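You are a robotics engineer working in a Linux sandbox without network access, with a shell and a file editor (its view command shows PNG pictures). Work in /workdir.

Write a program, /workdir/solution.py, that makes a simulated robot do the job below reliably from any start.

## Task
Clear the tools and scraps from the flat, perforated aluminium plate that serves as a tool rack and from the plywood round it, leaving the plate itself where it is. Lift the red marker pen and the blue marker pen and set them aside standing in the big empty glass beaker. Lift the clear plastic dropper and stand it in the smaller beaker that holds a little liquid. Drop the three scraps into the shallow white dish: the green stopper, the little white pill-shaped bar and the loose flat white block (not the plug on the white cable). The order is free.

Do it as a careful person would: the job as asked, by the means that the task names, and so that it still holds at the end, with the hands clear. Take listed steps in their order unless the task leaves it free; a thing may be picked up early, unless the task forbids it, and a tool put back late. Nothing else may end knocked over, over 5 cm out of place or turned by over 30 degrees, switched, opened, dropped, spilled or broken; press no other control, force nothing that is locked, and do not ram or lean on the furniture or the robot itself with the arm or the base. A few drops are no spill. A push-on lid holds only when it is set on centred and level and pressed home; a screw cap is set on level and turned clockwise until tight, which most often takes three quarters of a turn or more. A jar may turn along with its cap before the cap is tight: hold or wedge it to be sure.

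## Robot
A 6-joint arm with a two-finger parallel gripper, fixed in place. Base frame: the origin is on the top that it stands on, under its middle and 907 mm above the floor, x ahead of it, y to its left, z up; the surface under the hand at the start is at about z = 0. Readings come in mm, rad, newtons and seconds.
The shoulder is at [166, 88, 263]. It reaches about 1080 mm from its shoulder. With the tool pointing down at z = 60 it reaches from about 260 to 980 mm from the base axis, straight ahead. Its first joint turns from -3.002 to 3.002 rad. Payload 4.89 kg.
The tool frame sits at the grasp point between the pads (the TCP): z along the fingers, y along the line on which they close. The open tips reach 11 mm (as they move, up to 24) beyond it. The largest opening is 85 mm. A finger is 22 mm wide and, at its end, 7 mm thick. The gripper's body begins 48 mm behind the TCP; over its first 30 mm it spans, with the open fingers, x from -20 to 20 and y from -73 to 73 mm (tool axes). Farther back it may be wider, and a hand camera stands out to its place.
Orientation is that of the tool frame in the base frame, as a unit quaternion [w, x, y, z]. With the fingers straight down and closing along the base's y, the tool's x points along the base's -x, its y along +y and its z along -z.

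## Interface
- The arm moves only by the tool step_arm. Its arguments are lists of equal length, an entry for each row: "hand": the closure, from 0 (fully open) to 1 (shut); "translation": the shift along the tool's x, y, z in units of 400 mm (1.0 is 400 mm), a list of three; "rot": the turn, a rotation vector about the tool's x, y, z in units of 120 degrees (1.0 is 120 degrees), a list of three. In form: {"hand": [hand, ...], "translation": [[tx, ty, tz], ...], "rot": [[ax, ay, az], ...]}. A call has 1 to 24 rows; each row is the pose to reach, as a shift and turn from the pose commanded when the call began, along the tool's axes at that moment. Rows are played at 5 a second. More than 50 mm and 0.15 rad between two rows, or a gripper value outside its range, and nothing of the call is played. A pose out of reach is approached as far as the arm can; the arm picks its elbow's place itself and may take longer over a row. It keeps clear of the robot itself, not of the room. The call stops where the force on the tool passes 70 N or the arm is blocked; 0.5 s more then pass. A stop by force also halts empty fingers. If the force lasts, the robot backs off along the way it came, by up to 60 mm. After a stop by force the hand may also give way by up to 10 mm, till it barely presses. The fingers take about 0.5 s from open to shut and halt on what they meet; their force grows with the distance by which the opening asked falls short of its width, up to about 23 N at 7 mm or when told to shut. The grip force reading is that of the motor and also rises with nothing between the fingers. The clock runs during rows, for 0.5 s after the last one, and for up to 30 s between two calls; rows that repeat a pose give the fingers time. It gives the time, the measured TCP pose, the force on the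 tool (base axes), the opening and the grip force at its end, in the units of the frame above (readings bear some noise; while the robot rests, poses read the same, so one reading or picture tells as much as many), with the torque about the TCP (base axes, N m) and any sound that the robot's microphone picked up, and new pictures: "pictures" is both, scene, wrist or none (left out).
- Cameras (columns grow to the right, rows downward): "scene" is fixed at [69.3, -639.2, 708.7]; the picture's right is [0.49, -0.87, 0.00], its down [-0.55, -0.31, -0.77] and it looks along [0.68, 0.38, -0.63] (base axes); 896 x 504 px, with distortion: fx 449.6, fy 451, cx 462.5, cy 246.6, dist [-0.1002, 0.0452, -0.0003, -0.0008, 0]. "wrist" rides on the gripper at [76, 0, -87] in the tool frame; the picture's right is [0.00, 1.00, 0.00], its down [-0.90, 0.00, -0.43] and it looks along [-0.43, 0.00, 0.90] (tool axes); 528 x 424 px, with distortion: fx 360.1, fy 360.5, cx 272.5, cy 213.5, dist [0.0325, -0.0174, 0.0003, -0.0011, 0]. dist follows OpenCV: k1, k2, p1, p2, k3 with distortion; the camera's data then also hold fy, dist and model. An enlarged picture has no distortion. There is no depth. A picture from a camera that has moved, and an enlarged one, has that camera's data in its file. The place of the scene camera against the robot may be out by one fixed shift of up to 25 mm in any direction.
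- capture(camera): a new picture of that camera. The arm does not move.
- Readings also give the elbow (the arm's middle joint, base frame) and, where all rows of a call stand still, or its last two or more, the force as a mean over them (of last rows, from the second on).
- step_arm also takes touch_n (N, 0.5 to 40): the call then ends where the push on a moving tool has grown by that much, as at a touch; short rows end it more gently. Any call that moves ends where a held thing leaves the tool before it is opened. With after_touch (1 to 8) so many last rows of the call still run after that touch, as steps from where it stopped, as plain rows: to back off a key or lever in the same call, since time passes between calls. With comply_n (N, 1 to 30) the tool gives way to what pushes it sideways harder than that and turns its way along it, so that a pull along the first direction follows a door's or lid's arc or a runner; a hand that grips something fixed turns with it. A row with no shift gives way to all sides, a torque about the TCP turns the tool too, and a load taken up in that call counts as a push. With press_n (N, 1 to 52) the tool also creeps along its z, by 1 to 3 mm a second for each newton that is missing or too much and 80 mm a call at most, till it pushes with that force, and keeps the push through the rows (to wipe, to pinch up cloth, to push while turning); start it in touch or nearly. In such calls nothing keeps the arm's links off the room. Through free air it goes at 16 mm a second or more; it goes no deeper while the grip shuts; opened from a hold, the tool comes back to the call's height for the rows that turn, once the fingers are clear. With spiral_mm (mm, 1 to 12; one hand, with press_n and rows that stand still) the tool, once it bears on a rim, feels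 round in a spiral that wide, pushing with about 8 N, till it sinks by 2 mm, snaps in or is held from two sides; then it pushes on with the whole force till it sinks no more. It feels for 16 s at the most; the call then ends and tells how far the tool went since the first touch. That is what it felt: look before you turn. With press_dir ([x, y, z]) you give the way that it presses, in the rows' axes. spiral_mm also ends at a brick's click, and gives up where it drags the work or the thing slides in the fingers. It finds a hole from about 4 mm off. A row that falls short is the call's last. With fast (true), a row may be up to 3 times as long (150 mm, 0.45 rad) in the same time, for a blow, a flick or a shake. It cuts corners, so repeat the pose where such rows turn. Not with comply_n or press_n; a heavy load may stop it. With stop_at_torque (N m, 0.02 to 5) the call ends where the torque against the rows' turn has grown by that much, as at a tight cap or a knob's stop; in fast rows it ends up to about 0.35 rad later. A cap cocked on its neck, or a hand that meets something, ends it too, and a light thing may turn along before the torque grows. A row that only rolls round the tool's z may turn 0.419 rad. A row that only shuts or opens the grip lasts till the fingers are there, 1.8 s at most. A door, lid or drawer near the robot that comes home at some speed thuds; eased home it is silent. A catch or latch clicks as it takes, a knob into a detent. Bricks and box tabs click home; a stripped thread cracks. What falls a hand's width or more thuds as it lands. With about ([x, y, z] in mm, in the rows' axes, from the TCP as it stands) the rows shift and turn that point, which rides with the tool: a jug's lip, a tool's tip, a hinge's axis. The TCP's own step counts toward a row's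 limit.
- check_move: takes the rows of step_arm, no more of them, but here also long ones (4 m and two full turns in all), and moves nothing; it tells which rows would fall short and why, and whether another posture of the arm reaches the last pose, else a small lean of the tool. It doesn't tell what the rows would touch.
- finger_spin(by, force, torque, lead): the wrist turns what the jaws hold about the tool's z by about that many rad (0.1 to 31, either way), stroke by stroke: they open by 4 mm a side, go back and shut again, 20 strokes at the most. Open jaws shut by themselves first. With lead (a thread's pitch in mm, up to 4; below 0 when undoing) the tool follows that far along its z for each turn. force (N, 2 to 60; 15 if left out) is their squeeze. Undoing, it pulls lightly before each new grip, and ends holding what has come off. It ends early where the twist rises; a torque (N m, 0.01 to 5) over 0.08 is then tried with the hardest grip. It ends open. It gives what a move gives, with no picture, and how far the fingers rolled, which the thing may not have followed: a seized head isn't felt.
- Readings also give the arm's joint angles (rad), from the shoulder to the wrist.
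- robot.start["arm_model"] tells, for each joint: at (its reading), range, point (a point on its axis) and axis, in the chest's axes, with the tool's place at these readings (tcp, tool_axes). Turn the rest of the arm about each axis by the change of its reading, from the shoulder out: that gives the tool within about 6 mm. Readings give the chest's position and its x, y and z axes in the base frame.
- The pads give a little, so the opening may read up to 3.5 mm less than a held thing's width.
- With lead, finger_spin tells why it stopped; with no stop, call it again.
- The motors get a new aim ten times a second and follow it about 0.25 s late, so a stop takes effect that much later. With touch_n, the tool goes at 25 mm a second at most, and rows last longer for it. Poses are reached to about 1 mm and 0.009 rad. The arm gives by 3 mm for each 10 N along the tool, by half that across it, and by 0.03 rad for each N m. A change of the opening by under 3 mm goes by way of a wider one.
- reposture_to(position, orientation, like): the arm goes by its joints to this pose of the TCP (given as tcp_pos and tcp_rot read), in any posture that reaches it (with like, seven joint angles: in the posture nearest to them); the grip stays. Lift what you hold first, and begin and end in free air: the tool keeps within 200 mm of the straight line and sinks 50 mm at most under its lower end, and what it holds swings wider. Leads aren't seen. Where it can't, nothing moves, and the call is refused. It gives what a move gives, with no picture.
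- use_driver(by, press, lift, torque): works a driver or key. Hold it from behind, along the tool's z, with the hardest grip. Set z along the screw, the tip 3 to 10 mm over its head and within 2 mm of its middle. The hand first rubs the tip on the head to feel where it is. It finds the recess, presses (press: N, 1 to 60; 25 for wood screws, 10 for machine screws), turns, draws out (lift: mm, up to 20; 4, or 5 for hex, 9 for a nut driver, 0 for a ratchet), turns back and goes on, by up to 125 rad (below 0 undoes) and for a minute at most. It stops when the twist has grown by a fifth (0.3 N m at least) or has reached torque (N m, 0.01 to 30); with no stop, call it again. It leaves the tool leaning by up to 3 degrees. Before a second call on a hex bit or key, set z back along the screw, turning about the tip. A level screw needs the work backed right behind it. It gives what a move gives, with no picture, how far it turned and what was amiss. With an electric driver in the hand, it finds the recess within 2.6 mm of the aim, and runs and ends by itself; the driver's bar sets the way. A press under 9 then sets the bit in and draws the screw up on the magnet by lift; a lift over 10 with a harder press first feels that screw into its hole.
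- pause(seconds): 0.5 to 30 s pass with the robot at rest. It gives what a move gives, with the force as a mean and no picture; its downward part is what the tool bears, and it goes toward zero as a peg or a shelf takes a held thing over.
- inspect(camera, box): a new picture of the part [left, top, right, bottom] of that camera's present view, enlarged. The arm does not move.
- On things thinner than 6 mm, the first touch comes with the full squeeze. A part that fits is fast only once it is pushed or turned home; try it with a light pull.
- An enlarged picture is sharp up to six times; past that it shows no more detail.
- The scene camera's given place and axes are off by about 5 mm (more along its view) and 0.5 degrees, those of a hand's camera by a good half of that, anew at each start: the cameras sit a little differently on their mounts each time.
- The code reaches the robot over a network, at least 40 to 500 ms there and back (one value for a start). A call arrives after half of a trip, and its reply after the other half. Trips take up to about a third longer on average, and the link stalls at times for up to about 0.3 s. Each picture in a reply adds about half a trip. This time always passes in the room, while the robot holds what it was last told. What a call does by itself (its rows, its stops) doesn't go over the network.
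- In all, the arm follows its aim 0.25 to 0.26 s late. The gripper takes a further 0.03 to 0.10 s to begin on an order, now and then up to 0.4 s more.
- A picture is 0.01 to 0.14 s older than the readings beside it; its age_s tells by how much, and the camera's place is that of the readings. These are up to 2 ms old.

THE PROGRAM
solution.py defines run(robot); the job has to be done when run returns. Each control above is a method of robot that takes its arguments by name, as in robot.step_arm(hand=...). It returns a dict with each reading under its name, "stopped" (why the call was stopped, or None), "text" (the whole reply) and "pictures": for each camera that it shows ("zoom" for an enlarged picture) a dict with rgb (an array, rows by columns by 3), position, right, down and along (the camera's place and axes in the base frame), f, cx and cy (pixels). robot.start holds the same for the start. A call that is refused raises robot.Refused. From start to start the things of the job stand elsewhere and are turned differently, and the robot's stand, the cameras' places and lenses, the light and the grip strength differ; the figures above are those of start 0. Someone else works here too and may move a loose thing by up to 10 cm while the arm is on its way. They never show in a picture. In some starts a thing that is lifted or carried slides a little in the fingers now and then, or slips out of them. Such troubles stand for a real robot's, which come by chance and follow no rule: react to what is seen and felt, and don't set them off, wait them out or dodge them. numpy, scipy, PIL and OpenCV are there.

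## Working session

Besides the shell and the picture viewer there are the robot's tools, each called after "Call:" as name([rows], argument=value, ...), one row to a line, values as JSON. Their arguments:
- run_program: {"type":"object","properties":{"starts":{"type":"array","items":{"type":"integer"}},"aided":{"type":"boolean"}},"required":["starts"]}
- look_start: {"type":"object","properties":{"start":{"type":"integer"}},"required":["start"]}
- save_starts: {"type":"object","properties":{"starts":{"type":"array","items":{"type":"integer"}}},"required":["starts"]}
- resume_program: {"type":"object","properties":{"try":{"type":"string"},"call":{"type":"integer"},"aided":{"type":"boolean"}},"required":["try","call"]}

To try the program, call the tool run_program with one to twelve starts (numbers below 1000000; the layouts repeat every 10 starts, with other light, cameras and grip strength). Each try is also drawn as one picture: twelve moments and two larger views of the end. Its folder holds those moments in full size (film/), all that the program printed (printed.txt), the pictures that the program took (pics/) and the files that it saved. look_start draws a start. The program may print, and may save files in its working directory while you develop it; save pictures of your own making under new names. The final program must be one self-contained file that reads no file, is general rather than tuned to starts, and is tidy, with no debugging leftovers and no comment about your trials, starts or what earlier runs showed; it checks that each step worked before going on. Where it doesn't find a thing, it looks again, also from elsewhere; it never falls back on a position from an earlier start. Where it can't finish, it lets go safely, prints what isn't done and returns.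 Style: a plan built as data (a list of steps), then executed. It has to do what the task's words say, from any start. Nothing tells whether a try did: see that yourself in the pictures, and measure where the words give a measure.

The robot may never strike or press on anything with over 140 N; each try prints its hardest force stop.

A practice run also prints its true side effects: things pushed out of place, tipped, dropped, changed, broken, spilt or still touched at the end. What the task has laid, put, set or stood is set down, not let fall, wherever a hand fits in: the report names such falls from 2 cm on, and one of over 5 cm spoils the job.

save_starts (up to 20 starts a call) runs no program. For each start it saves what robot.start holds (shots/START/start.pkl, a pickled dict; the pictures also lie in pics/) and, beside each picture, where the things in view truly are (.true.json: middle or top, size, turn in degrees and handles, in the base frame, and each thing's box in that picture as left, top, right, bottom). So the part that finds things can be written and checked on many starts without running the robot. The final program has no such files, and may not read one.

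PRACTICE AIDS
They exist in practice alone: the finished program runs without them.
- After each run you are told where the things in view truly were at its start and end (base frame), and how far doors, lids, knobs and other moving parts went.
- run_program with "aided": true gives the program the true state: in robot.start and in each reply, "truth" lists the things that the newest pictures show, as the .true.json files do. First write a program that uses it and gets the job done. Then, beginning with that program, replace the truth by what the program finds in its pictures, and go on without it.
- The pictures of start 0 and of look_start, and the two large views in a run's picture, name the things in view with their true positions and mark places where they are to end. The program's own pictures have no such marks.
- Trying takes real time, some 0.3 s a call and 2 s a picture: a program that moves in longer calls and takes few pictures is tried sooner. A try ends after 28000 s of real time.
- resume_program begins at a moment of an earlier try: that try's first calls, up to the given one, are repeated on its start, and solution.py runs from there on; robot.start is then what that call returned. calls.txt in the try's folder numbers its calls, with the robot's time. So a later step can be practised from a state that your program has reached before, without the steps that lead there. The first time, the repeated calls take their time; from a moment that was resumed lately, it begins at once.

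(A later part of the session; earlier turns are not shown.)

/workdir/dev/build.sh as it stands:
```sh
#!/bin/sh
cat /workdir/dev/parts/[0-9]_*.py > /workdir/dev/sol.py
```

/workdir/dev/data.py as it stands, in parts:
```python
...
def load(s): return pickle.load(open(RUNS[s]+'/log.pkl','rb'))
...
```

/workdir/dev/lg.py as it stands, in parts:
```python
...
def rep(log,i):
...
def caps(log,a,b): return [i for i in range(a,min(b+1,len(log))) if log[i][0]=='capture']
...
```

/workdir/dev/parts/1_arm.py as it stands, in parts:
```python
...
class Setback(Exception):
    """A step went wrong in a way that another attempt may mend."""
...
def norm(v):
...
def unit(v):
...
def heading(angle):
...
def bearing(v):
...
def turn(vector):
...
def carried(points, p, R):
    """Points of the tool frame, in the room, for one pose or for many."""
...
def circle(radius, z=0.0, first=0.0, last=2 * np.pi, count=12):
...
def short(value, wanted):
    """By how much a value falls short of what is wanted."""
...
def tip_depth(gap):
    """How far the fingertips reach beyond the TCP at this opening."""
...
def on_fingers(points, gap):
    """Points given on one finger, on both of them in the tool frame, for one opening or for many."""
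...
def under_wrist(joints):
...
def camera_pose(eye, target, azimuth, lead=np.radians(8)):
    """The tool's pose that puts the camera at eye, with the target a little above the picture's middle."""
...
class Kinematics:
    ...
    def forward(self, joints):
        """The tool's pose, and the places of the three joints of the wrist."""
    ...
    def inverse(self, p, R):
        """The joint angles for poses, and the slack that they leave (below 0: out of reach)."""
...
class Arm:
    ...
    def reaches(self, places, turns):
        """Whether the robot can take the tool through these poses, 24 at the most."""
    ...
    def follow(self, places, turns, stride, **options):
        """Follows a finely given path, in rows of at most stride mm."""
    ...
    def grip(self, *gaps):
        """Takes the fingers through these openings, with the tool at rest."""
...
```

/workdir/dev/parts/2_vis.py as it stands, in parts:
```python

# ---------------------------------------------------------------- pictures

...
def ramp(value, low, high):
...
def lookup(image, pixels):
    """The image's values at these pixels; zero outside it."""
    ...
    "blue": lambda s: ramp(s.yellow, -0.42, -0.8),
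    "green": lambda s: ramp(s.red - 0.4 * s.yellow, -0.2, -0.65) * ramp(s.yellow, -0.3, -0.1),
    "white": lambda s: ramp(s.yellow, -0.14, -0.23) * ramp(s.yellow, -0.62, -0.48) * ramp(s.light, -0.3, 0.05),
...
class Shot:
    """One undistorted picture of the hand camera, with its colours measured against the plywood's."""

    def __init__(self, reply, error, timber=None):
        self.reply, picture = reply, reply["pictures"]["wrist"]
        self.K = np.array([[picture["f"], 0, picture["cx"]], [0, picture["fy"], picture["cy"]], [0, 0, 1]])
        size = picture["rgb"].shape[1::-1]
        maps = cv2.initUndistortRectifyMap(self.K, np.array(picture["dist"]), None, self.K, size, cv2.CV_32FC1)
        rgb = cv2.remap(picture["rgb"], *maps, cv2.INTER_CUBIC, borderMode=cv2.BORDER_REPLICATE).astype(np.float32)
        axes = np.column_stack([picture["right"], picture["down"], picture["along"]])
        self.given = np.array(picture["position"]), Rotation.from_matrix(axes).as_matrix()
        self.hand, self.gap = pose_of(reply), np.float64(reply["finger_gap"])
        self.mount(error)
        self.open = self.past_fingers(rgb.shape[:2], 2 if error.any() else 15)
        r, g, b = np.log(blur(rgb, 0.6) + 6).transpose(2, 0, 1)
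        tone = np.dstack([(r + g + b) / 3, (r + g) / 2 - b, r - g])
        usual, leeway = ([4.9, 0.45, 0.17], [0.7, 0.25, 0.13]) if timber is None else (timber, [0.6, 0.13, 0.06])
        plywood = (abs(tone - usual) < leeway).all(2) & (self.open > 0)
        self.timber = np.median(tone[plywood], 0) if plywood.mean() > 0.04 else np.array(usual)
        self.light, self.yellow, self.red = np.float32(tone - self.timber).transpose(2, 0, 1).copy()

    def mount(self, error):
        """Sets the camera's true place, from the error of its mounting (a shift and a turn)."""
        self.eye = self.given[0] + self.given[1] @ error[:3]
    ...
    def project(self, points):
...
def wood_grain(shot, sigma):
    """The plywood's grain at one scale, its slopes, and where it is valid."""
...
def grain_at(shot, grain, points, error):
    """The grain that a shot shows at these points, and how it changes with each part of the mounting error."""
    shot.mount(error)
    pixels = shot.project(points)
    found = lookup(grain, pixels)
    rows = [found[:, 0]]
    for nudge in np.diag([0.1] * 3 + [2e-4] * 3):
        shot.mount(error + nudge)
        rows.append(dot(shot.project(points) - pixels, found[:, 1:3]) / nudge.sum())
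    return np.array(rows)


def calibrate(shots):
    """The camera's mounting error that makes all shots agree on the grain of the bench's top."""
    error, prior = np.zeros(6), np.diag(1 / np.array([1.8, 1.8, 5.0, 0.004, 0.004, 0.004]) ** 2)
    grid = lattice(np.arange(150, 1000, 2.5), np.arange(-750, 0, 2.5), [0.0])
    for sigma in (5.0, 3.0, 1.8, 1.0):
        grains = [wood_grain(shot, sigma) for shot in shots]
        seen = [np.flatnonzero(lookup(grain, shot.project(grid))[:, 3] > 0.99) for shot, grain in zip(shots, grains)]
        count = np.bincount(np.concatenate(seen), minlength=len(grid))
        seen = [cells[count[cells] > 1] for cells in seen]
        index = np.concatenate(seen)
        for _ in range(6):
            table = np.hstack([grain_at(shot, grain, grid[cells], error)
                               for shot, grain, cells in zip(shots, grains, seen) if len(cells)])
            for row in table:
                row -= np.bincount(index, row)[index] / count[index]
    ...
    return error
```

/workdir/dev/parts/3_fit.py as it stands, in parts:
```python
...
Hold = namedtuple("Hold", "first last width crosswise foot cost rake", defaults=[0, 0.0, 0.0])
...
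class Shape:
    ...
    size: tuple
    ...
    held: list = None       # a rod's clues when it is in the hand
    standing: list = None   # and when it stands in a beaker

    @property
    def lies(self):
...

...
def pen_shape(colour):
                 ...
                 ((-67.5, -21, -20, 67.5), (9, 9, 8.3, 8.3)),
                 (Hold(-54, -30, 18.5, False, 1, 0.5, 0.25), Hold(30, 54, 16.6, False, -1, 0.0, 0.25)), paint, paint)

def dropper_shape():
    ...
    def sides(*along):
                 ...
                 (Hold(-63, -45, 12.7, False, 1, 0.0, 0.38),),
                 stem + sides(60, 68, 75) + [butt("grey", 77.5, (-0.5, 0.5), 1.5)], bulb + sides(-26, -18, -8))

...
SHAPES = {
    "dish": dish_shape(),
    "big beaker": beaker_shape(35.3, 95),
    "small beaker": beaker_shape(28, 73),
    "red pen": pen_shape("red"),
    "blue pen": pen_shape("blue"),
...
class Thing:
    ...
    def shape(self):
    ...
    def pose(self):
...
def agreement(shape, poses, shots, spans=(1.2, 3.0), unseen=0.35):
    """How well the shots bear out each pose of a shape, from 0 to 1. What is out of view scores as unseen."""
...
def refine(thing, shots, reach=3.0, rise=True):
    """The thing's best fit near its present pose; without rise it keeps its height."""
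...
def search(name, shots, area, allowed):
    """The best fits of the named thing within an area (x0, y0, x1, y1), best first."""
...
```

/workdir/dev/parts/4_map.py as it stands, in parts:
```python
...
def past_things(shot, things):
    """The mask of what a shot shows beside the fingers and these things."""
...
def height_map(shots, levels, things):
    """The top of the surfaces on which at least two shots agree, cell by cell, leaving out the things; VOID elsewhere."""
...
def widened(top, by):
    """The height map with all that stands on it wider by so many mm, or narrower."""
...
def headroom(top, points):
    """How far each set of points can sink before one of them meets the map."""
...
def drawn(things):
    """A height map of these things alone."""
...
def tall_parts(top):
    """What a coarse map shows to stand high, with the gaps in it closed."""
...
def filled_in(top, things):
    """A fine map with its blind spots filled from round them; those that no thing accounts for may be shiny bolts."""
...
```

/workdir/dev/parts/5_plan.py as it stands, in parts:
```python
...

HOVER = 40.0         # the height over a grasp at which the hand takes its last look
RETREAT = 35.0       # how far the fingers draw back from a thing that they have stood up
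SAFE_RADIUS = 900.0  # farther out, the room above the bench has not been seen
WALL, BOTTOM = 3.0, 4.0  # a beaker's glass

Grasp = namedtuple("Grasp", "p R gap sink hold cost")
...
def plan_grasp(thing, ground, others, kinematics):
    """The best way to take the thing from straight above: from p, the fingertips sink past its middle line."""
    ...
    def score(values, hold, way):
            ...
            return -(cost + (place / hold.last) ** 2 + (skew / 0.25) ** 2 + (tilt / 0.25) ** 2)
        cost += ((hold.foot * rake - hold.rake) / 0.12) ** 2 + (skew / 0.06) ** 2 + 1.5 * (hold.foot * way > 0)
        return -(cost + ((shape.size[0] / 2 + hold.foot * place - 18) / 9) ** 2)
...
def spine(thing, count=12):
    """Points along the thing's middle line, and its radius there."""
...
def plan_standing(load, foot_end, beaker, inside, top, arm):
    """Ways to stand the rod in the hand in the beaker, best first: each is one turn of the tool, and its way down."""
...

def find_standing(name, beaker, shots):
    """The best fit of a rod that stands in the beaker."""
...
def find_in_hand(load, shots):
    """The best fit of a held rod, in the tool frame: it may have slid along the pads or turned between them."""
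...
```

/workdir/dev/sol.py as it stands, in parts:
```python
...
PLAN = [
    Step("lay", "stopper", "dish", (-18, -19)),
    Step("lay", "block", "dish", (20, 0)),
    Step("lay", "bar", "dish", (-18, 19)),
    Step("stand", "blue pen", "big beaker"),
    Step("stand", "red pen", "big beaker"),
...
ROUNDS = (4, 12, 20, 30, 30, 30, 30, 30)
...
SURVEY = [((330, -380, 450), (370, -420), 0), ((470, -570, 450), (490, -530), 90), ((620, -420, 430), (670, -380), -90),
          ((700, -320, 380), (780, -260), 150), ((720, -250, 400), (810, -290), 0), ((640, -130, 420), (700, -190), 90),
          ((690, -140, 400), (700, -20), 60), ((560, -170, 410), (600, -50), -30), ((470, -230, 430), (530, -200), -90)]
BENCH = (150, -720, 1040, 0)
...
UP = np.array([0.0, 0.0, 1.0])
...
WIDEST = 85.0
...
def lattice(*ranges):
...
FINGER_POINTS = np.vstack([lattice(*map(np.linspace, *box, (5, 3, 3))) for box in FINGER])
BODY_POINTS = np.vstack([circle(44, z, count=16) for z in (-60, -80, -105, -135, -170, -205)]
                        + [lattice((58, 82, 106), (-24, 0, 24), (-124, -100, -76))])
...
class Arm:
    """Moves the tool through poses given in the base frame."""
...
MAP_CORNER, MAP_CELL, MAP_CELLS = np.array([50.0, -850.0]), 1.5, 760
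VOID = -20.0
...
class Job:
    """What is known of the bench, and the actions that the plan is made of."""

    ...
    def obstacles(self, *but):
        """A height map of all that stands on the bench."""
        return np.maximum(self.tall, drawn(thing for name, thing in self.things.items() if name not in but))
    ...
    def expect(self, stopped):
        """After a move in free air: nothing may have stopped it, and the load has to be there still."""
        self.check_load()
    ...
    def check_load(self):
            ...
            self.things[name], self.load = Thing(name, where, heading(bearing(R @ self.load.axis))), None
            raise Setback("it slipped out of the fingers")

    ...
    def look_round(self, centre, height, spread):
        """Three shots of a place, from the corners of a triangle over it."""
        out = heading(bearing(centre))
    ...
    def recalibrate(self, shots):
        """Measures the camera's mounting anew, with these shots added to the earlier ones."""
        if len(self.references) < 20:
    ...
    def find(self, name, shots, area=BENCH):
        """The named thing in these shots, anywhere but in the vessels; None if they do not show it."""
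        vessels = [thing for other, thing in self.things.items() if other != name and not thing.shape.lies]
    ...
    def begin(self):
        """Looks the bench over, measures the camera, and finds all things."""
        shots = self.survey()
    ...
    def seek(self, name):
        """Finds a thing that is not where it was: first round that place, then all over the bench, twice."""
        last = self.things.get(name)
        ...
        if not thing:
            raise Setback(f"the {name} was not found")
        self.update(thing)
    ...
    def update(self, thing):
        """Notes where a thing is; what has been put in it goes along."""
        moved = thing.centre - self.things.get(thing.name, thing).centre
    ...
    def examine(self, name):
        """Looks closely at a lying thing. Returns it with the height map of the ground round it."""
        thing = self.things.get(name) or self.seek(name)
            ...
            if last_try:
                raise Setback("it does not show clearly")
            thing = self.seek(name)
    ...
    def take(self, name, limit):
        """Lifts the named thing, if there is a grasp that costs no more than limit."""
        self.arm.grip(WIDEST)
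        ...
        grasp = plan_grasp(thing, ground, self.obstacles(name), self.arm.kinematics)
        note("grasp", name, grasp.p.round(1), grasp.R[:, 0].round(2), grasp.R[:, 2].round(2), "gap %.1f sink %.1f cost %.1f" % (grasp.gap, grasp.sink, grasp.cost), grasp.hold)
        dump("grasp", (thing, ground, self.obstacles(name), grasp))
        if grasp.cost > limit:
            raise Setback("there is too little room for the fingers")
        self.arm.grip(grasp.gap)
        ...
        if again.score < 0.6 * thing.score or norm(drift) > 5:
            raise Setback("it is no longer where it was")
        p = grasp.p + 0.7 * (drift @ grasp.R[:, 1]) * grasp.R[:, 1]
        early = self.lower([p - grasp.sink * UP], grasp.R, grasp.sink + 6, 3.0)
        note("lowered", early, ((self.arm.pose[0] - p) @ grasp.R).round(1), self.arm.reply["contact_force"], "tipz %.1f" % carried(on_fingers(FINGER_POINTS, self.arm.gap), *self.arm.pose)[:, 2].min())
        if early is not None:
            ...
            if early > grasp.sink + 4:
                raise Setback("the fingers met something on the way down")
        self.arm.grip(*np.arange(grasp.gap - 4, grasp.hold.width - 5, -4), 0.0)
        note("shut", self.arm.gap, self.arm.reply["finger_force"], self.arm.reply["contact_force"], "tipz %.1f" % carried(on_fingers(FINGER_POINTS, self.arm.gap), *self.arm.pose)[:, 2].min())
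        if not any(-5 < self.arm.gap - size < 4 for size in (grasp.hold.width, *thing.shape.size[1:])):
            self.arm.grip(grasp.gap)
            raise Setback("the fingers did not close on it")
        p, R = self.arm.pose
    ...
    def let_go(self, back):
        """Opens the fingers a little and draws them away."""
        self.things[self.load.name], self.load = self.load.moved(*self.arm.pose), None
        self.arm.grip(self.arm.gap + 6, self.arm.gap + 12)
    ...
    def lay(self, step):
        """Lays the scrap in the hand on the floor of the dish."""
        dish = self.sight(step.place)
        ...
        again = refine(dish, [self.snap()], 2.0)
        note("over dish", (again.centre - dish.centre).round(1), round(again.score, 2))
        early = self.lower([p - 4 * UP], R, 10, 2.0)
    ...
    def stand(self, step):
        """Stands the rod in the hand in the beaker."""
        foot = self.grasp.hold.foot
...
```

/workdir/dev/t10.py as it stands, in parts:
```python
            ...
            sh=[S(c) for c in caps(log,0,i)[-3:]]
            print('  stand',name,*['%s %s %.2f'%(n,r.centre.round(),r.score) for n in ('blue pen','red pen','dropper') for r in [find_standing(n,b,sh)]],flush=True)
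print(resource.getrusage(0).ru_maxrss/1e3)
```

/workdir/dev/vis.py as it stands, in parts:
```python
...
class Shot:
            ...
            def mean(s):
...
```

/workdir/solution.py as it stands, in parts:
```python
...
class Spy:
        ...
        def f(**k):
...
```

View /workdir/dev/m0.png

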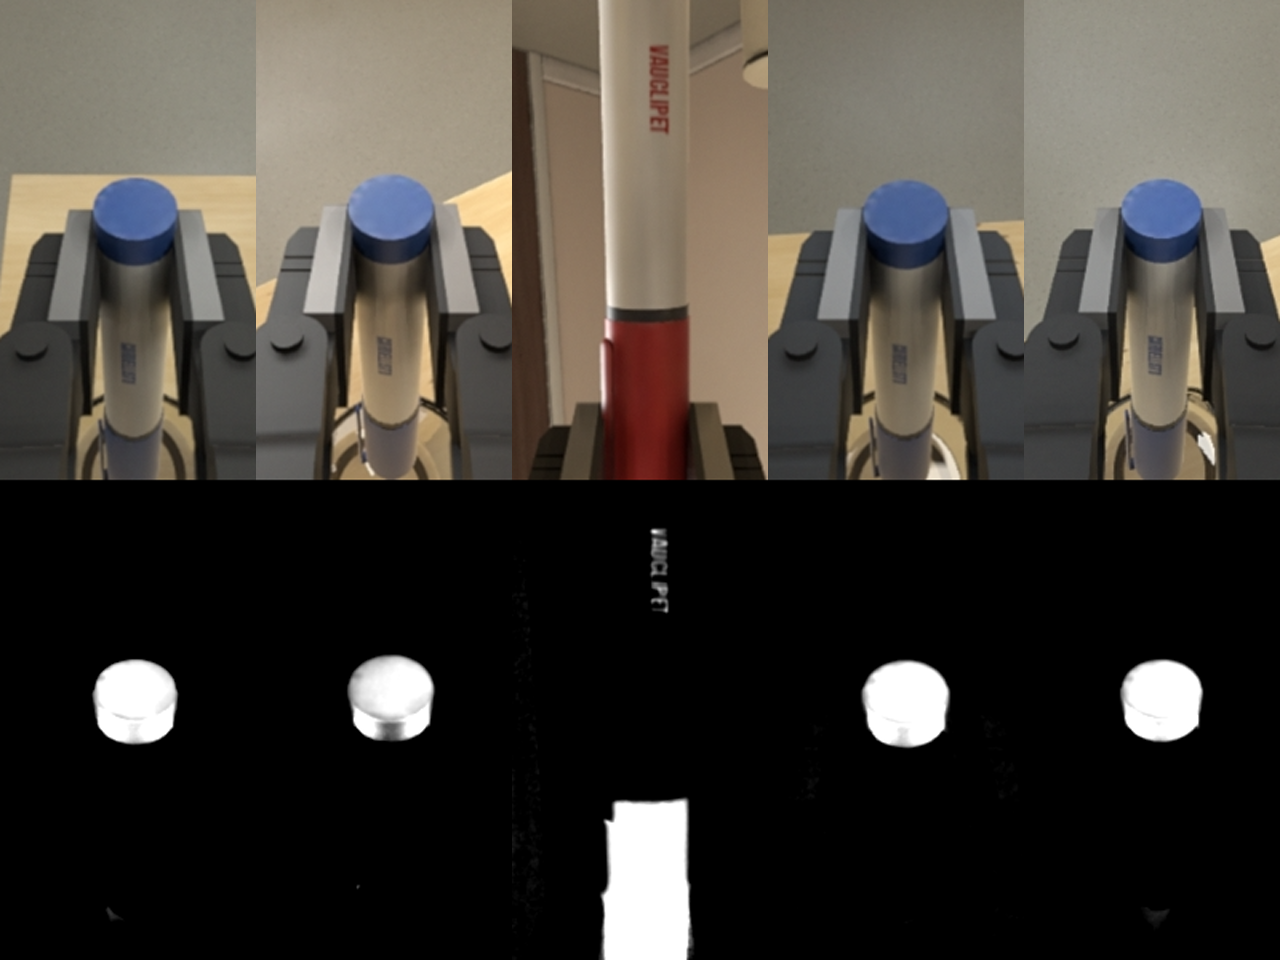

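```bash
cd /workdir/dev && python - <<'E'
def sub(f,a,b,cnt=1):
    s=open('parts/'+f).read(); assert a in s,(f,a); open('parts/'+f,'w').write(s.replace(a,b,cnt))
sub('2_vis.py','''    "green":''','''    "faint red": lambda s: ramp(s.red - 0.3 * s.yellow, 0.05, 0.4),
    "faint blue": lambda s: ramp(s.yellow, -0.15, -0.45) + ramp(s.yellow, -0.45, -0.9),
    "green":''')
sub('3_fit.py','''Hold(30, 54, 16.6, False, -1, 0.0, 0.25)), paint, paint)''','''Hold(30, 54, 16.6, False, -1, 0.0, 0.28)),
                 [clue._replace(layer="faint " + colour) for clue in paint if clue.normals is not None], paint)''')
sub('3_fit.py','Hold(-54, -30, 18.5, False, 1, 0.5, 0.25)','Hold(-54, -30, 18.5, False, 1, 0.5, 0.28)')
sub('5_plan.py','1.5 * (hold.foot * way > 0)','5 * (hold.foot * way > 0)')
E
cat > parts/6_job.py <<'E'


# ---------------------------------------------------------------- the job

class Job:
    """What is known of the bench, and the actions that the plan is made of."""

    def __init__(self, robot):
        self.robot, self.arm = robot, Arm(robot)
        self.error, self.timber, self.references = np.zeros(6), None, []
        self.things, self.placed, self.troubles = {}, {}, {}
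        self.tall = np.full((MAP_CELLS, MAP_CELLS), VOID, np.float32)
        self.load = self.grasp = None

    # ------------------------------------------------------------ moving

    def obstacles(self, *but):
        """A height map of all that stands on the bench."""
        return np.maximum(self.tall, drawn(thing for name, thing in self.things.items() if name not in but))

    def skyline(self):
        return widened(np.maximum(self.obstacles(), 15), 15)

    def hand_points(self):
        points = [on_fingers(FINGER_POINTS, self.arm.gap), BODY_POINTS]
        if self.load:
            line, girth = spine(self.load)
            points += [line + girth[:, None] * way for way in np.vstack([np.eye(3), -np.eye(3)])]
        return np.vstack(points)

    def route(self, p, R):
        """A swing of the arm to a pose, with the shoulder raised on the way by as much as clears the bench."""
        kinematics, start = self.arm.kinematics, self.arm.joints
        goal, skyline, points = kinematics.inverse(p, R)[0], self.skyline(), self.hand_points()
        phase, routes = np.linspace(0, np.pi, 91)[:, None], []
        for lift in np.arange(0, 0.7, 0.03):
            joints = start + (goal - start) * (1 - np.cos(phase)) / 2 - lift * np.sin(phase) * [0, 1, 0, 1, 0, 0]
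            *route, wrist = kinematics.forward(joints)
            swept = np.concatenate([carried(points, *route), under_wrist(wrist)], 1)
            away = np.array([norm((swept - swept[end])[..., :2]).mean(1) for end in (0, -1)])
            miss = max(short(room, np.minimum((room[[0, -1], None] - 3 + slope * away).min(0), wanted)).max() for room, slope, wanted
                       in ((headroom(skyline, swept), 2.0, 25), (swept[..., 2].min(1), 0.7, CRUISE)))
            routes.append((miss + 15 * lift, route))
            if miss == 0:
                break
        if min(r[0] for r in routes) > 6: note("route", round(miss, 1), lift, round(min(r[0] for r in routes), 1))
        places, turns = min(routes, key=lambda entry: entry[0])[1]
        places[-1], turns[-1] = p, R
        return places, turns

    def travel_if_possible(self, way, R):
        """Goes to the first place of a way, if the robot can get there and on through the other places."""
        places, turns = self.route(way[0], R)
        if not self.arm.reaches(np.vstack([places[5::5], way]), np.vstack([turns[5::5], [R] * len(way)])):
            note("unreachable", way[0].round(), R[:, 2].round(2))
            return False
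        self.expect(self.arm.follow(places, turns, 25.0 if self.load else 42.0))
        return norm(self.arm.pose[0] - way[0]) < 8

    def travel(self, p, R):
        if not self.travel_if_possible([p], R):
            raise Setback("the arm can't get there")

    def shift(self, by, stride=25.0):
        p, R = self.arm.pose
        self.expect(self.arm.line(p + by, R, stride))

    def expect(self, stopped):
        """After a move in free air: nothing may have stopped it, and the load has to be there still."""
        self.check_load()
        if stopped:
            raise Setback(f"a move stopped: {stopped}")

    def check_load(self):
        if self.load and self.arm.gap < 2.5:
            fallen, self.load = self.load.moved(*self.arm.pose), None
            self.things[fallen.name] = Thing(fallen.name, fallen.centre * [1, 1, 0] + UP * fallen.shape.levels[0], heading(bearing(fallen.axis)))
            raise Setback("it slipped out of the fingers")

    def lower(self, way, R, slow, touch):
        """Feels its way down to 4 mm past a way's end, the last stretch slowly. Returns how far short of the end it stopped."""
        end = way[-1] - 4 * UP
        before = np.vstack([self.arm.pose[0], way])[-2]
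        creep = end + unit(before - end) * min(slow, norm(before - end))
        for places, stride in (([*way[:-1], creep], 5.0), (end, 1.2)):
            stopped = self.arm.line(places, R, stride, touch_n=touch)
            self.check_load()
            if stopped:
                break
        early = (self.arm.pose[0] - way[-1])[2]
        note("lowered %.1f" % early, bool(stopped), self.arm.reply["contact_force"], self.arm.gap)
        if stopped:
            self.shift(1.2 * UP)
        return early

    # ------------------------------------------------------------ looking

    def snap(self):
        """A shot with the hand camera, with the fingers and the load masked out."""
        shot = Shot({**self.arm.reply, "pictures": self.robot.capture(camera="wrist")["pictures"]}, self.error, self.timber)
        if self.load:
            shot.open = past_things(shot, [self.load.moved(*shot.hand)])
        return shot

    def look(self, eye, target, azimuth=None, lead=8.0):
        """A shot of the target from eye, or from as near to that as the arm gets."""
        eye, target = np.array(eye, float), np.array(target, float)
        azimuths = bearing(eye) + np.radians(np.arange(0, 360, 15))
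        for _ in range(40):
            p, R = camera_pose(eye, target, azimuths, np.radians(lead))
            joints, slack = self.arm.kinematics.inverse(p, R)
            fits = (slack > 0.03) & (norm(carried(BODY_POINTS, p, R)[..., :2]).max(1) < SAFE_RADIUS + 60)
            effort = abs(joints - self.arm.joints).sum(1) if azimuth is None else -np.cos(azimuths - bearing(eye) - np.radians(azimuth))
            for i in [i for i in np.argsort(effort) if fits[i]][::3]:
                lift = short(headroom(self.skyline(), carried(self.hand_points(), p[i], R[i])), 20)
                if self.travel_if_possible([p[i] + lift * UP], R[i]):
                    return self.snap()
            eye = eye + 10 * heading(bearing(eye)) * np.sign(600 - norm(eye[:2]))
        raise Setback("the camera can't be brought there")

    def look_round(self, centre, height, spread):
        """Three shots of a place, from the corners of a triangle over it."""
        out = bearing(centre)
        middle = centre * [1, 1, 0] + height * UP - heading(out) * max(norm(centre[:2]) + spread / 2 - SAFE_RADIUS - 10, spread / 3)
        return [self.look(eye, centre) for eye in middle + circle(spread, 0, out + np.pi / 3, out + 7 * np.pi / 3, 3)]

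    def recalibrate(self, shots):
        """Measures the camera's mounting anew, with these shots added to the earlier ones."""
        if len(self.references) < 20:
            self.references += shots
            self.error = calibrate(self.references)
            for shot in self.references:
                shot.mount(self.error)

    def survey(self, turned=0):
        return [self.look(eye, (*target, 0), azimuth + turned) for eye, target, azimuth in SURVEY]

    def find(self, name, shots, area=BENCH):
        """The named thing in these shots, anywhere but in the vessels; None if they do not show it."""
        vessels = [thing for other, thing in self.things.items() if other != name and not thing.shape.lies]

        def allowed(grid):
            return np.all([np.isfinite(grid[:, 0])] + [norm((grid - thing.centre)[:, :2]) > thing.shape.size[0] / 2 for thing in vessels], 0)
        fits = search(name, shots, area, allowed)
        note("find", name, [(f.centre.round(), round(f.merit, 2)) for f in fits[:3]])
        return fits[0] if fits and fits[0].merit > 0.85 * fits[0].shape.least else None

    def begin(self):
        """Looks the bench over, measures the camera, and finds all things."""
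        shots = self.survey()
        self.recalibrate(shots)
        self.timber = np.median([shot.timber for shot in shots], 0)
        self.references = shots = [Shot(shot.reply, self.error, self.timber) for shot in shots]
        self.tall = tall_parts(height_map(shots, np.arange(-3, 115, 3.0), []))
        for name in SHAPES:
            thing = self.find(name, shots)
            if thing:
                self.things[name] = thing

    def seek(self, name):
        """Finds a thing that is not where it was: first round that place, then all over the bench, twice."""
        last = self.things.get(name)
        thing = last and self.find(name, self.look_round(last.centre, 400, 70), np.tile(last.centre[:2], 2) + [-170, -170, 170, 170])
        for turned in (0, 60):
            thing = thing or self.find(name, self.survey(turned))
        if not thing:
            raise Setback(f"the {name} was not found")
        self.update(thing)
        return thing

    def contents(self, vessel):
        return [name for name, step in self.placed.items() if step.place == vessel]

    def update(self, thing):
        """Notes where a thing is; what has been put in it goes along."""
        moved = thing.centre - self.things.get(thing.name, thing).centre
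        for name in self.contents(thing.name):
            self.things[name] = replace(self.things[name], centre=self.things[name].centre + moved)
        self.things[thing.name] = thing

    def examine(self, name):
        """Looks closely at a lying thing. Returns it with the height map of the ground round it."""
        thing = self.things.get(name) or self.seek(name)
        for last_try in (False, True):
            shots = self.look_round(thing.centre, 240, 50)
            self.recalibrate(shots)
            thing = refine(thing, shots)
            note("examine", name, thing.centre.round(1), thing.axis.round(2), round(thing.score, 2), round(thing.merit, 2))
            if thing.seen:
                break
            if last_try:
                raise Setback("it does not show clearly")
            thing = self.seek(name)
        self.update(thing)
        loose = [other for other in self.things.values() if other.shape.lies and other.name not in self.placed]
        for other in loose:
            if other is not thing and norm(other.centre - thing.centre) < 150:
                again = refine(other, shots, 2.0)
                self.things[other.name] = again if again.seen else other
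        loose = [self.things[other.name] for other in loose if agreement(other.shape, other.pose[None], shots)[0] > 0.3]
        return thing, np.maximum(self.tall, filled_in(height_map(shots, np.arange(-3, 36, 1.5), loose), loose))

    def sight(self, name):
        """Looks at a vessel from above to be sure of its place. Returns it with the shot."""
        vessel = self.things.get(name) or self.seek(name)
        for last_try in (False, True):
            rim = vessel.centre + UP * vessel.shape.size[2] / 2
            shot = self.look(rim + 215 * UP - 30 * heading(bearing(rim)), rim, lead=13.0)
            again = refine(vessel, [shot])
            note("sight", name, again.centre.round(1), (again.centre - vessel.centre).round(1), round(again.score, 2))
            if again.seen:
                self.update(again)
                return again, shot
            if not last_try:
                vessel = self.seek(name)
        raise Setback(f"the {name} does not show clearly")

    def inspect_load(self, shots):
        """Finds how the rod sits in the fingers. Returns by how far its foot is from where it was thought to be."""
        shots = [Shot(shot.reply, self.error, self.timber, masked=False) for shot in shots]
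        held = find_in_hand(self.load, shots)
        note("in hand", self.load.centre.round(1), self.load.axis.round(2), "->", held.centre.round(1), held.axis.round(2), round(held.score, 2))
        dump("hand", self.load, self.error, self.timber, len(shots))
        if held.score < 0.42:
            return 0.0
        before, self.load = self.load, held
        return norm(held.centre - before.centre + (held.axis - before.axis) * self.grasp.hold.foot * held.shape.size[0] / 2)

    def confirm(self, place):
        """Looks into a vessel, and notes which of the things that belong there are in it."""
        steps = [step for step in PLAN if step.place == place]
        if steps[0].action == "lay":
            vessel, shot = self.sight(place)
            found = [find_in_dish(step.thing, vessel, shot) for step in steps]
        else:
            vessel = self.things[place]
            shots = self.look_round(vessel.centre + 30 * UP, 320, 110)
            found = [find_standing(step.thing, vessel, shots) for step in steps]
            dump("standing", vessel, self.error, self.timber)
        for step, thing in zip(steps, found):
            note("confirm", step.thing, thing and (thing.centre.round(), thing.axis.round(2), round(thing.score, 2), round(thing.merit, 2)))
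            self.placed.pop(step.thing, None)
            if thing and thing.merit > thing.shape.least_placed:
                self.things[step.thing], self.placed[step.thing] = thing, step

    # ------------------------------------------------------------ handling

    def take(self, name, limit):
        """Lifts the named thing, if there is a grasp that costs no more than limit."""
        self.arm.grip(WIDEST)
        thing, ground = self.examine(name)
        grasp = plan_grasp(thing, ground, self.obstacles(name), self.arm.kinematics)
        note("grasp", name, grasp.p.round(1), grasp.R[:, 0].round(2), grasp.R[:, 2].round(2), "gap %.1f sink %.1f cost %.1f" % (grasp.gap, grasp.sink, grasp.cost), tuple(grasp.hold))
        dump("grasp", thing, ground, self.obstacles(name), grasp)
        if grasp.cost > limit:
            raise Setback("there is too little room for the fingers")
        self.arm.grip(grasp.gap)
        self.travel(grasp.p + HOVER * UP, grasp.R)
        shot = self.snap()
        again = refine(thing, [shot], 1.5, rise=False)
        along = (grasp.p + grasp.R[:, 2] * tip_depth(grasp.gap) - thing.centre) @ thing.axis
        drift = again.centre - thing.centre + along * (again.axis * np.sign(again.axis @ thing.axis) - thing.axis)
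        score = agreement(thing.shape, again.pose[None], [shot], unseen=thing.score)[0]
        note("hover", name, (drift @ grasp.R).round(1), round(score, 2), "of", round(thing.score, 2), "gap", self.arm.gap)
        if score < 0.6 * thing.score or norm(drift) > 5:
            raise Setback("it is no longer where it was")
        p = grasp.p + 0.7 * (drift @ grasp.R[:, 1]) * grasp.R[:, 1]
        if self.lower([p - (grasp.sink - 4) * UP], grasp.R, grasp.sink + 6, 3.0) > grasp.sink:
            raise Setback("the fingers met something on the way down")
        self.arm.grip(*np.arange(grasp.gap - 4, grasp.hold.width - 5, -4), 0.0)
        note("shut", self.arm.gap, self.arm.reply["finger_force"], self.arm.reply["contact_force"], "tipz %.1f" % carried(on_fingers(FINGER_POINTS, self.arm.gap), *self.arm.pose)[:, 2].min())
        if not any(-5 < self.arm.gap - size < 4 for size in (grasp.hold.width, *thing.shape.size[1:])):
            self.arm.grip(grasp.gap)
            raise Setback("the fingers did not close on it")
        p, R = self.arm.pose
        held = thing.moved(-R.T @ p, R.T)
        if not grasp.hold.crosswise:
            held = replace(held, axis=unit(held.axis * [1, 0, 1]))
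        self.load, self.grasp = replace(held, centre=held.centre * [1, 0, 1]), grasp._replace(p=p, R=R)
        del self.things[name]
        self.shift(12 * UP, 4.0)
        self.shift((CRUISE if thing.shape.long else HOVER) * UP, 12.0)

    def let_go(self, back):
        """Opens the fingers a little and draws them away."""
        self.things[self.load.name], self.load = self.load.moved(*self.arm.pose), None
        self.arm.grip(self.arm.gap + 6, self.arm.gap + 12)
        self.shift(back, 6.0)

    def lay(self, step):
        """Lays the scrap in the hand on the floor of the dish."""
        for _ in range(3):
            dish = self.sight(step.place)[0]
            out = bearing(dish.centre)
            R = turn(UP * (out + np.pi - bearing(self.grasp.R[:, 0]))) @ self.grasp.R
            p = dish.centre * [1, 1, 0] + turn(UP * out) @ [*step.spot, DISH_FLOOR + self.load.shape.size[2] / 2] - R @ self.load.centre
            self.travel(p + HOVER * UP, R)
            again = refine(dish, [self.snap()], 2.0)
            note("over dish", (again.centre - dish.centre).round(1), round(again.score, 2))
            if again.score > 0.42 and norm(again.centre - dish.centre) < 6:
                if self.lower([p], R, 10, 2.0) < 20:
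                    return self.let_go(HOVER * UP)
                self.shift(HOVER * UP)
        raise Setback("the way into the dish was not clear")

    def approach(self, step, beaker):
        """Brings the rod's foot over the beaker's mouth, and returns the way on from there."""
        inside = [self.things[name] for name in self.contents(step.place)]
        top = self.obstacles(step.place, *self.contents(step.place))
        for placing in plan_standing(self.load, self.grasp.hold.foot, beaker, inside, top, self.arm):
            note("placing", placing.way.round(), placing.R[:, 2].round(2), (placing.R @ self.load.axis).round(2), round(placing.cost, 1))
            if placing.cost < 40 and self.travel_if_possible([*placing.way, placing.way[-1] - RETREAT * placing.R[:, 2]], placing.R):
                return placing
        raise Setback("there is no way to stand it in the beaker")

    def stand(self, step):
        """Stands the rod in the hand in the beaker."""
        for _ in range(3):
            beaker, shot = self.sight(step.place)
            self.inspect_load([shot])
            for _ in range(3):
                placing, shots = self.approach(step, beaker), []
                for side in (45, -45, 0):
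                    p = placing.way[0] + side * placing.R[:, 1]
                    if self.travel_if_possible([p + UP * short(headroom(self.skyline(), carried(self.hand_points(), p, placing.R)), 15)], placing.R):
                        shots.append(self.snap())
                again = refine(beaker, shots[-1:], 2.0)
                note("over beaker", (again.centre - beaker.centre).round(1), round(again.score, 2))
                dump("beaker", beaker)
                if self.inspect_load(shots) < 6:
                    break
            if self.lower(placing.way, placing.R, 12, 2.0) < 18:
                self.let_go(-RETREAT * placing.R[:, 2])
                return self.shift(50 * UP)
            height = self.arm.pose[0][2]
            self.expect(self.arm.line([p for p in placing.way[::-1] if p[2] > height] or placing.way[0], placing.R, 6.0))
        raise Setback("the way into the beaker was not clear")

    def put_back(self):
        """Lays the load down where it was taken from; failing that, where the hand is."""
        p, R = self.grasp.p, self.grasp.R
        if not self.travel_if_possible([p + CRUISE * UP], R):
            p, R = self.arm.pose
            p = p - UP * carried(self.hand_points(), p, R)[:, 2].min()
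        self.lower([p], R, 12, 2.0)
        self.let_go(HOVER * UP)

    def make_safe(self):
        """After a setback: lifts the hand clear, and leaves nothing in it."""
        for _ in range(3):
            try:
                self.shift(UP * (10 + short(carried(self.hand_points(), *self.arm.pose)[:, 2].min(), 60)), 8.0)
                if self.load:
                    self.put_back()
                return
            except Setback as setback:
                print(f"While recovering: {setback}")

    def carry_out(self, step, limit):
        """One attempt at a step, ending with a look at whether it worked."""
        try:
            if self.near_place(step):
                self.confirm(step.place)
            if step.thing not in self.placed:
                self.take(step.thing, limit)
                getattr(self, step.action)(step)
                self.arm.grip(WIDEST)
                self.confirm(step.place)
            if step.thing not in self.placed:
                raise Setback(f"it does not show in the {step.place}")
        except Setback as setback:
            note("SETBACK", step.thing, setback)
            self.troubles[step.thing] = setback
            self.make_safe()

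    def near_place(self, step):
        """Whether the thing was let go or lost where it may have ended in its vessel."""
        thing, vessel = self.things.get(step.thing), self.things.get(step.place)
        return thing and vessel and not thing.score and norm((thing.centre - vessel.centre)[:2]) < 150


def run(robot):
    job = Job(robot)
    job.begin()
    for limit in ROUNDS:
        for step in PLAN:
            if step.thing not in job.placed:
                job.carry_out(step, limit)
    for step in PLAN:
        if step.thing not in job.placed:
            print(f"Not done: the {step.thing} is not seen in the {step.place} ({job.troubles.get(step.thing)}).")


def note(*a): print(*a)
def dump(*a): pass
E
python - <<'E'
def sub(f,a,b,cnt=1):
    s=open('/workdir/dev/parts/'+f).read(); assert a in s,(f,a); open('/workdir/dev/parts/'+f,'w').write(s.replace(a,b,cnt))
sub('6_job.py','self.things[self.load.name], self.load = self.load.moved(*self.arm.pose), None','self.things[self.load.name], self.load = replace(self.load.moved(*self.arm.pose), score=0.0), None')
sub('2_vis.py','def __init__(self, reply, error, timber=None):','def __init__(self, reply, error, timber=None, masked=True):')
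sub('2_vis.py','''        self.light, self.yellow, self.red = np.float32(tone - self.timber).transpose(2, 0, 1).copy()
''','''        self.light, self.yellow, self.red = np.float32(tone - self.timber).transpose(2, 0, 1).copy()
        if not masked:
            self.open[:] = 1
''')
sub('3_fit.py','''    standing: list = None   # and when it stands in a beaker
''','''    standing: list = None   # and when it stands in a beaker
    least_placed: float = 0.47  # the score from which it counts as seen in its vessel
''')
sub('3_fit.py','if clue.normals is not None], paint)','if clue.normals is not None], paint, 0.15)')
sub('3_fit.py','bulb + sides(-26, -18, -8))','bulb + sides(-26, -18, -8), 0.2)')
sub('5_plan.py','''HOVER = 40.0 ''','''CRUISE = 110.0       # the height at which the hand passes over the bench, clear of a beaker wherever that may be
HOVER = 40.0 ''')
sub('5_plan.py','''WALL, BOTTOM = 3.0, 4.0  # a beaker's glass
''','''WALL, BOTTOM = 3.0, 5.0  # a beaker's glass
DISH_FLOOR = 4.0
''')
sub('5_plan.py','''def find_standing(''','''def find_in_dish(name, dish, shot):
    """The best fit of a scrap that lies in the dish, if there is any."""
    area = np.tile(dish.centre[:2], 2) + [-60, -60, 60, 60]
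    return next(iter(search(name, [shot], area, lambda grid: norm((grid - dish.centre)[:, :2]) < 57)), None)


def find_standing(''')
E
./build.sh; sed -i 's/find_standing(n,b,sh)\]\],flush=True)/find_standing(n,b,sh)]],flush=True) if 0 else 0/; s/if t.startswith(.examine.) and/if 0 and/' t10.py; python t10.py; cat ../solution.py | head -3
```

```text
007_start10 [-0.85 -1.33 -0.24] [ 0.5   2.4  -1.78] 2.2s
  hand blue pen [-48.3   0.   31.3] [-48.26  -1.04  30.39] true [-48.98  -1.53  31.78] 0.62
  hand blue pen [-48.3   0.   31.3] [-48.59  -0.07  31.18] true [-49.35  -1.05  31.62] 0.53
  hand red pen [-47.4   0.   32.8] [-45.84   0.54  35.19] true [-46.8    0.95  35.97] 0.65
  hand red pen [-47.4   0.   32.8] [-45.84  -0.36  34.95] true [-47.38   0.99  36.08] 0.64
007_start11 [-0.58 -0.52 -0.18] [-3.87  0.1   2.09] 2.3s
  hand blue pen [-48.5  -0.   31.4] [-48.59  -0.27  30.78] true [-48.53  -1.54  31.83] 0.63
  hand blue pen [-48.5  -0.   31.4] [-49.62  -1.52  31.9 ] true [-48.29  -1.06  32.27] 0.45
  hand red pen [49.4 -0.  31.6] [50.65 -0.48 29.92] true [50.34 -0.54 31.3 ] 0.33
  hand red pen [49.4 -0.  31.6] [50.08  0.24 33.18] true [50.43 -0.74 29.93] 0.33
007_start12 [ 1.8   1.97 -2.81] [-5.84  4.77 -1.61] 2.1s
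  hand blue pen [-48.1  -0.   31.5] [-47.27   0.07  32.7 ] true [-47.18  -0.82  33.38] 0.76
  hand blue pen [-48.1  -0.   31.5] [-46.99   0.55  35.45] true [-47.46  -1.52  36.86] 0.77
  hand red pen [-49.1   0.   31.6] [-44.98  -0.85  40.73] true [-45.89  -1.17  41.82] 0.55
007_start14 [-0.91 -1.25  1.27] [-4.72 -2.24  1.92] 2.0s
  hand blue pen [-49.7  -0.   31.8] [-50.79  -0.25  32.17] true [-50.53  -0.59  32.09] 0.60
  hand blue pen [-49.7  -0.   31.8] [-50.45  -0.6   32.2 ] true [-50.53  -1.4   32.32] 0.50
007_start16 [-1.07 -2.03 -6.02] [-6.5  -2.22  0.07] 2.1s
  hand blue pen [-48.9  -0.   31.2] [-49.27  -1.08  30.52] true [-50.4   -1.44  30.88] 0.61
  hand blue pen [-48.9  -0.   31.2] [-49.61  -1.49  30.26] true [-50.37  -1.62  31.14] 0.52
007_start19 [-0.33  1.17 -2.16] [ 1.15 -6.85 -0.04] 2.0s
  hand blue pen [-48.4   0.   30. ] [-48.34   0.41  30.4 ] true [-48.71  -1.24  29.37] 0.63
  hand blue pen [-48.4   0.   30. ] [-48.49   0.41  30.51] true [-48.77  -1.4   29.85] 0.63
  hand red pen [-49.8   0.   31.7] [-50.16  -0.38  30.15] true [-50.08  -1.7   30.  ] 0.54
  hand red pen [-49.8   0.   31.7] [-51.11  -0.34  30.11] true [-51.    -1.04  30.15] 0.53
500.036
import sys,pickle,time; sys.path.insert(0,'/workdir/dev')
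import numpy as np, sol
np.set_printoptions(suppress=True,linewidth=200,legacy='1.25')
```

```bash
cd /workdir/dev && free -m; cat > t11.py <<'E'
from sol import *
import resource,pickle,time
rss=lambda:print(resource.getrusage(0).ru_maxrss//1000,'MB %.1fs'%time.process_time())
rss()
log=pickle.load(open('/workdir/runs/007_start10/log.pkl','rb')); rss()
from lg import rep,caps
c=caps(log,0,400)
sh=[Shot(rep(log,i),np.zeros(6)) for i in c[:9]]; e=calibrate(sh); rss()
t=np.median([s.timber for s in sh],0); sh=[Shot(s.reply,e,t) for s in sh]; rss()
tall=tall_parts(height_map(sh,np.arange(-3,115,3.0),[])); rss()
for n in SHAPES: search(n,sh,BENCH,lambda g:np.isfinite(g[:,0])); print(n,end=' '); rss()
sh+=[Shot(rep(log,i),e,t) for i in c[9:21]]; calibrate(sh); rss()
E
python t11.py
```

```text
               total        used        free      shared  buff/cache   available
Mem:            3984         337        3321          13         547        3647
Swap:              0           0           0
80 MB 0.5s
131 MB 0.5s
290 MB 3.3s
290 MB 3.6s
350 MB 12.0s
dish 350 MB 12.7s
big beaker 391 MB 14.3s
small beaker 391 MB 15.7s
red pen 391 MB 19.0s
blue pen 391 MB 22.8s
dropper 391 MB 25.8s
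stopper 391 MB 26.3s
block 391 MB 28.1s
bar 391 MB 29.7s
479 MB 34.7s
```

```bash
cd /workdir/dev && python - <<'E'
s=open('parts/2_vis.py').read()
i=s.index('def calibrate(shots):')
s=s[:i]+'''def align_grain(shots, error, sigma):
    """Improves the mounting error, so that the shots agree better on the grain at one scale."""
    prior = np.diag(1 / np.array([1.8, 1.8, 5.0, 0.004, 0.004, 0.004]) ** 2)
    grid, grains = lattice(np.arange(150, 1000, 2.5), np.arange(-750, 0, 2.5), [0.0]), [wood_grain(shot, sigma) for shot in shots]
    seen = [np.flatnonzero(lookup(grain, shot.project(grid))[:, 3] > 0.99) for shot, grain in zip(shots, grains)]
    count = np.bincount(np.concatenate(seen), minlength=len(grid))
    seen = [cells[count[cells] > 1] for cells in seen]
    index = np.concatenate(seen)
    for _ in range(6):
        table = np.hstack([grain_at(shot, grain, grid[cells], error) for shot, grain, cells in zip(shots, grains, seen) if len(cells)])
        for row in table:
            row -= np.bincount(index, row)[index] / count[index]
        misfit, slopes = table[0], table[1:]
        weighted = slopes / ((1.5 * np.median(abs(misfit))) ** 2 + misfit ** 2 / 4) / (20 * sigma ** 2)
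        error = error - np.linalg.solve(weighted @ slopes.T + prior, weighted @ misfit + prior @ error)
    return error


def calibrate(shots):
    """The camera's mounting error that makes all shots agree on the grain of the bench's top."""
    error = np.zeros(6)
    for sigma in (5.0, 3.0, 1.8, 1.0):
        error = align_grain(shots, error, sigma)
    return error
'''
s=s.replace('    return np.array(rows)\n','    return np.array(rows, np.float32)\n')
open('parts/2_vis.py','w').write(s)
E
./build.sh; python t11.py | tail -1; cat > wrapper.py <<'E'
import sys,pickle,time,os,shutil,importlib.util
os.environ['OPENBLAS_NUM_THREADS']='1'
import numpy as np, cv2
cv2.setNumThreads(1)
sys.path.insert(0,'/workdir/dev')
import sol
np.set_printoptions(suppress=True,linewidth=200,legacy='1.25')
class Spy:
    def __init__(s,robot): s.r=robot; s.start=robot.start; s.Refused=robot.Refused; s.log=[('start',{},robot.start)]
    def __getattr__(s,n):
        def f(**k):
            r=getattr(s.r,n)(**k); s.log.append((n,k,r))
            if r.get('stopped') and 'as much as was asked' not in r['stopped']: sol.note('  STOPPED',r['stopped'])
            if n=='step_arm' and 'out of reach' in r['text']: sol.note('  SHORT',[l for l in r['text'].split('\n') if 'out of reach' in l])
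            if n=='check_move' and 'would fall' in r['text']: sol.note('  CHECK',r['text'][r['text'].find('('):][:90])
            return r
        return f
def run(robot):
    import gzip
    spy=Spy(robot); out=open('notes.txt','w'); df=gzip.open('dumps.pkl.gz','wb',compresslevel=1)
    def note(*a):
        t=next((r['clock'] for _,_,r in spy.log[::-1] if 'clock' in r),0)
        print('[%d %.0fs]'%(len(spy.log)-1,t),*[str(x).replace('\n','') for x in a],file=out,flush=True)
    sol.note=note; sol.print=lambda *a:(note('PRINT',*a),print(*a)); sol.dump=lambda *a:pickle.dump((len(spy.log)-1,*a),df)
    try: sol.run(spy)
    finally:
        pickle.dump(spy.log,open('log.pkl','wb')); df.close()
E
cp wrapper.py ../solution.py; cat >> lg.py <<'E'
def dumps(d):
    f=gzip.open(glob.glob('/workdir/runs/'+d+'*')[0]+'/dumps.pkl.gz'); out=[]
    while True:
        try: out.append(pickle.load(f))
        except EOFError: return out
def cal(log):
    c=caps(log,0,400)[:12]; sh=[Shot(rep(log,i),np.zeros(6)) for i in c]; e=calibrate(sh); return e,np.median([s.timber for s in sh],0)
E
df -h /workdir | tail -1
```

```text
391 MB 33.6s
/dev/vda        252G  2.5G   79G   4% /
```

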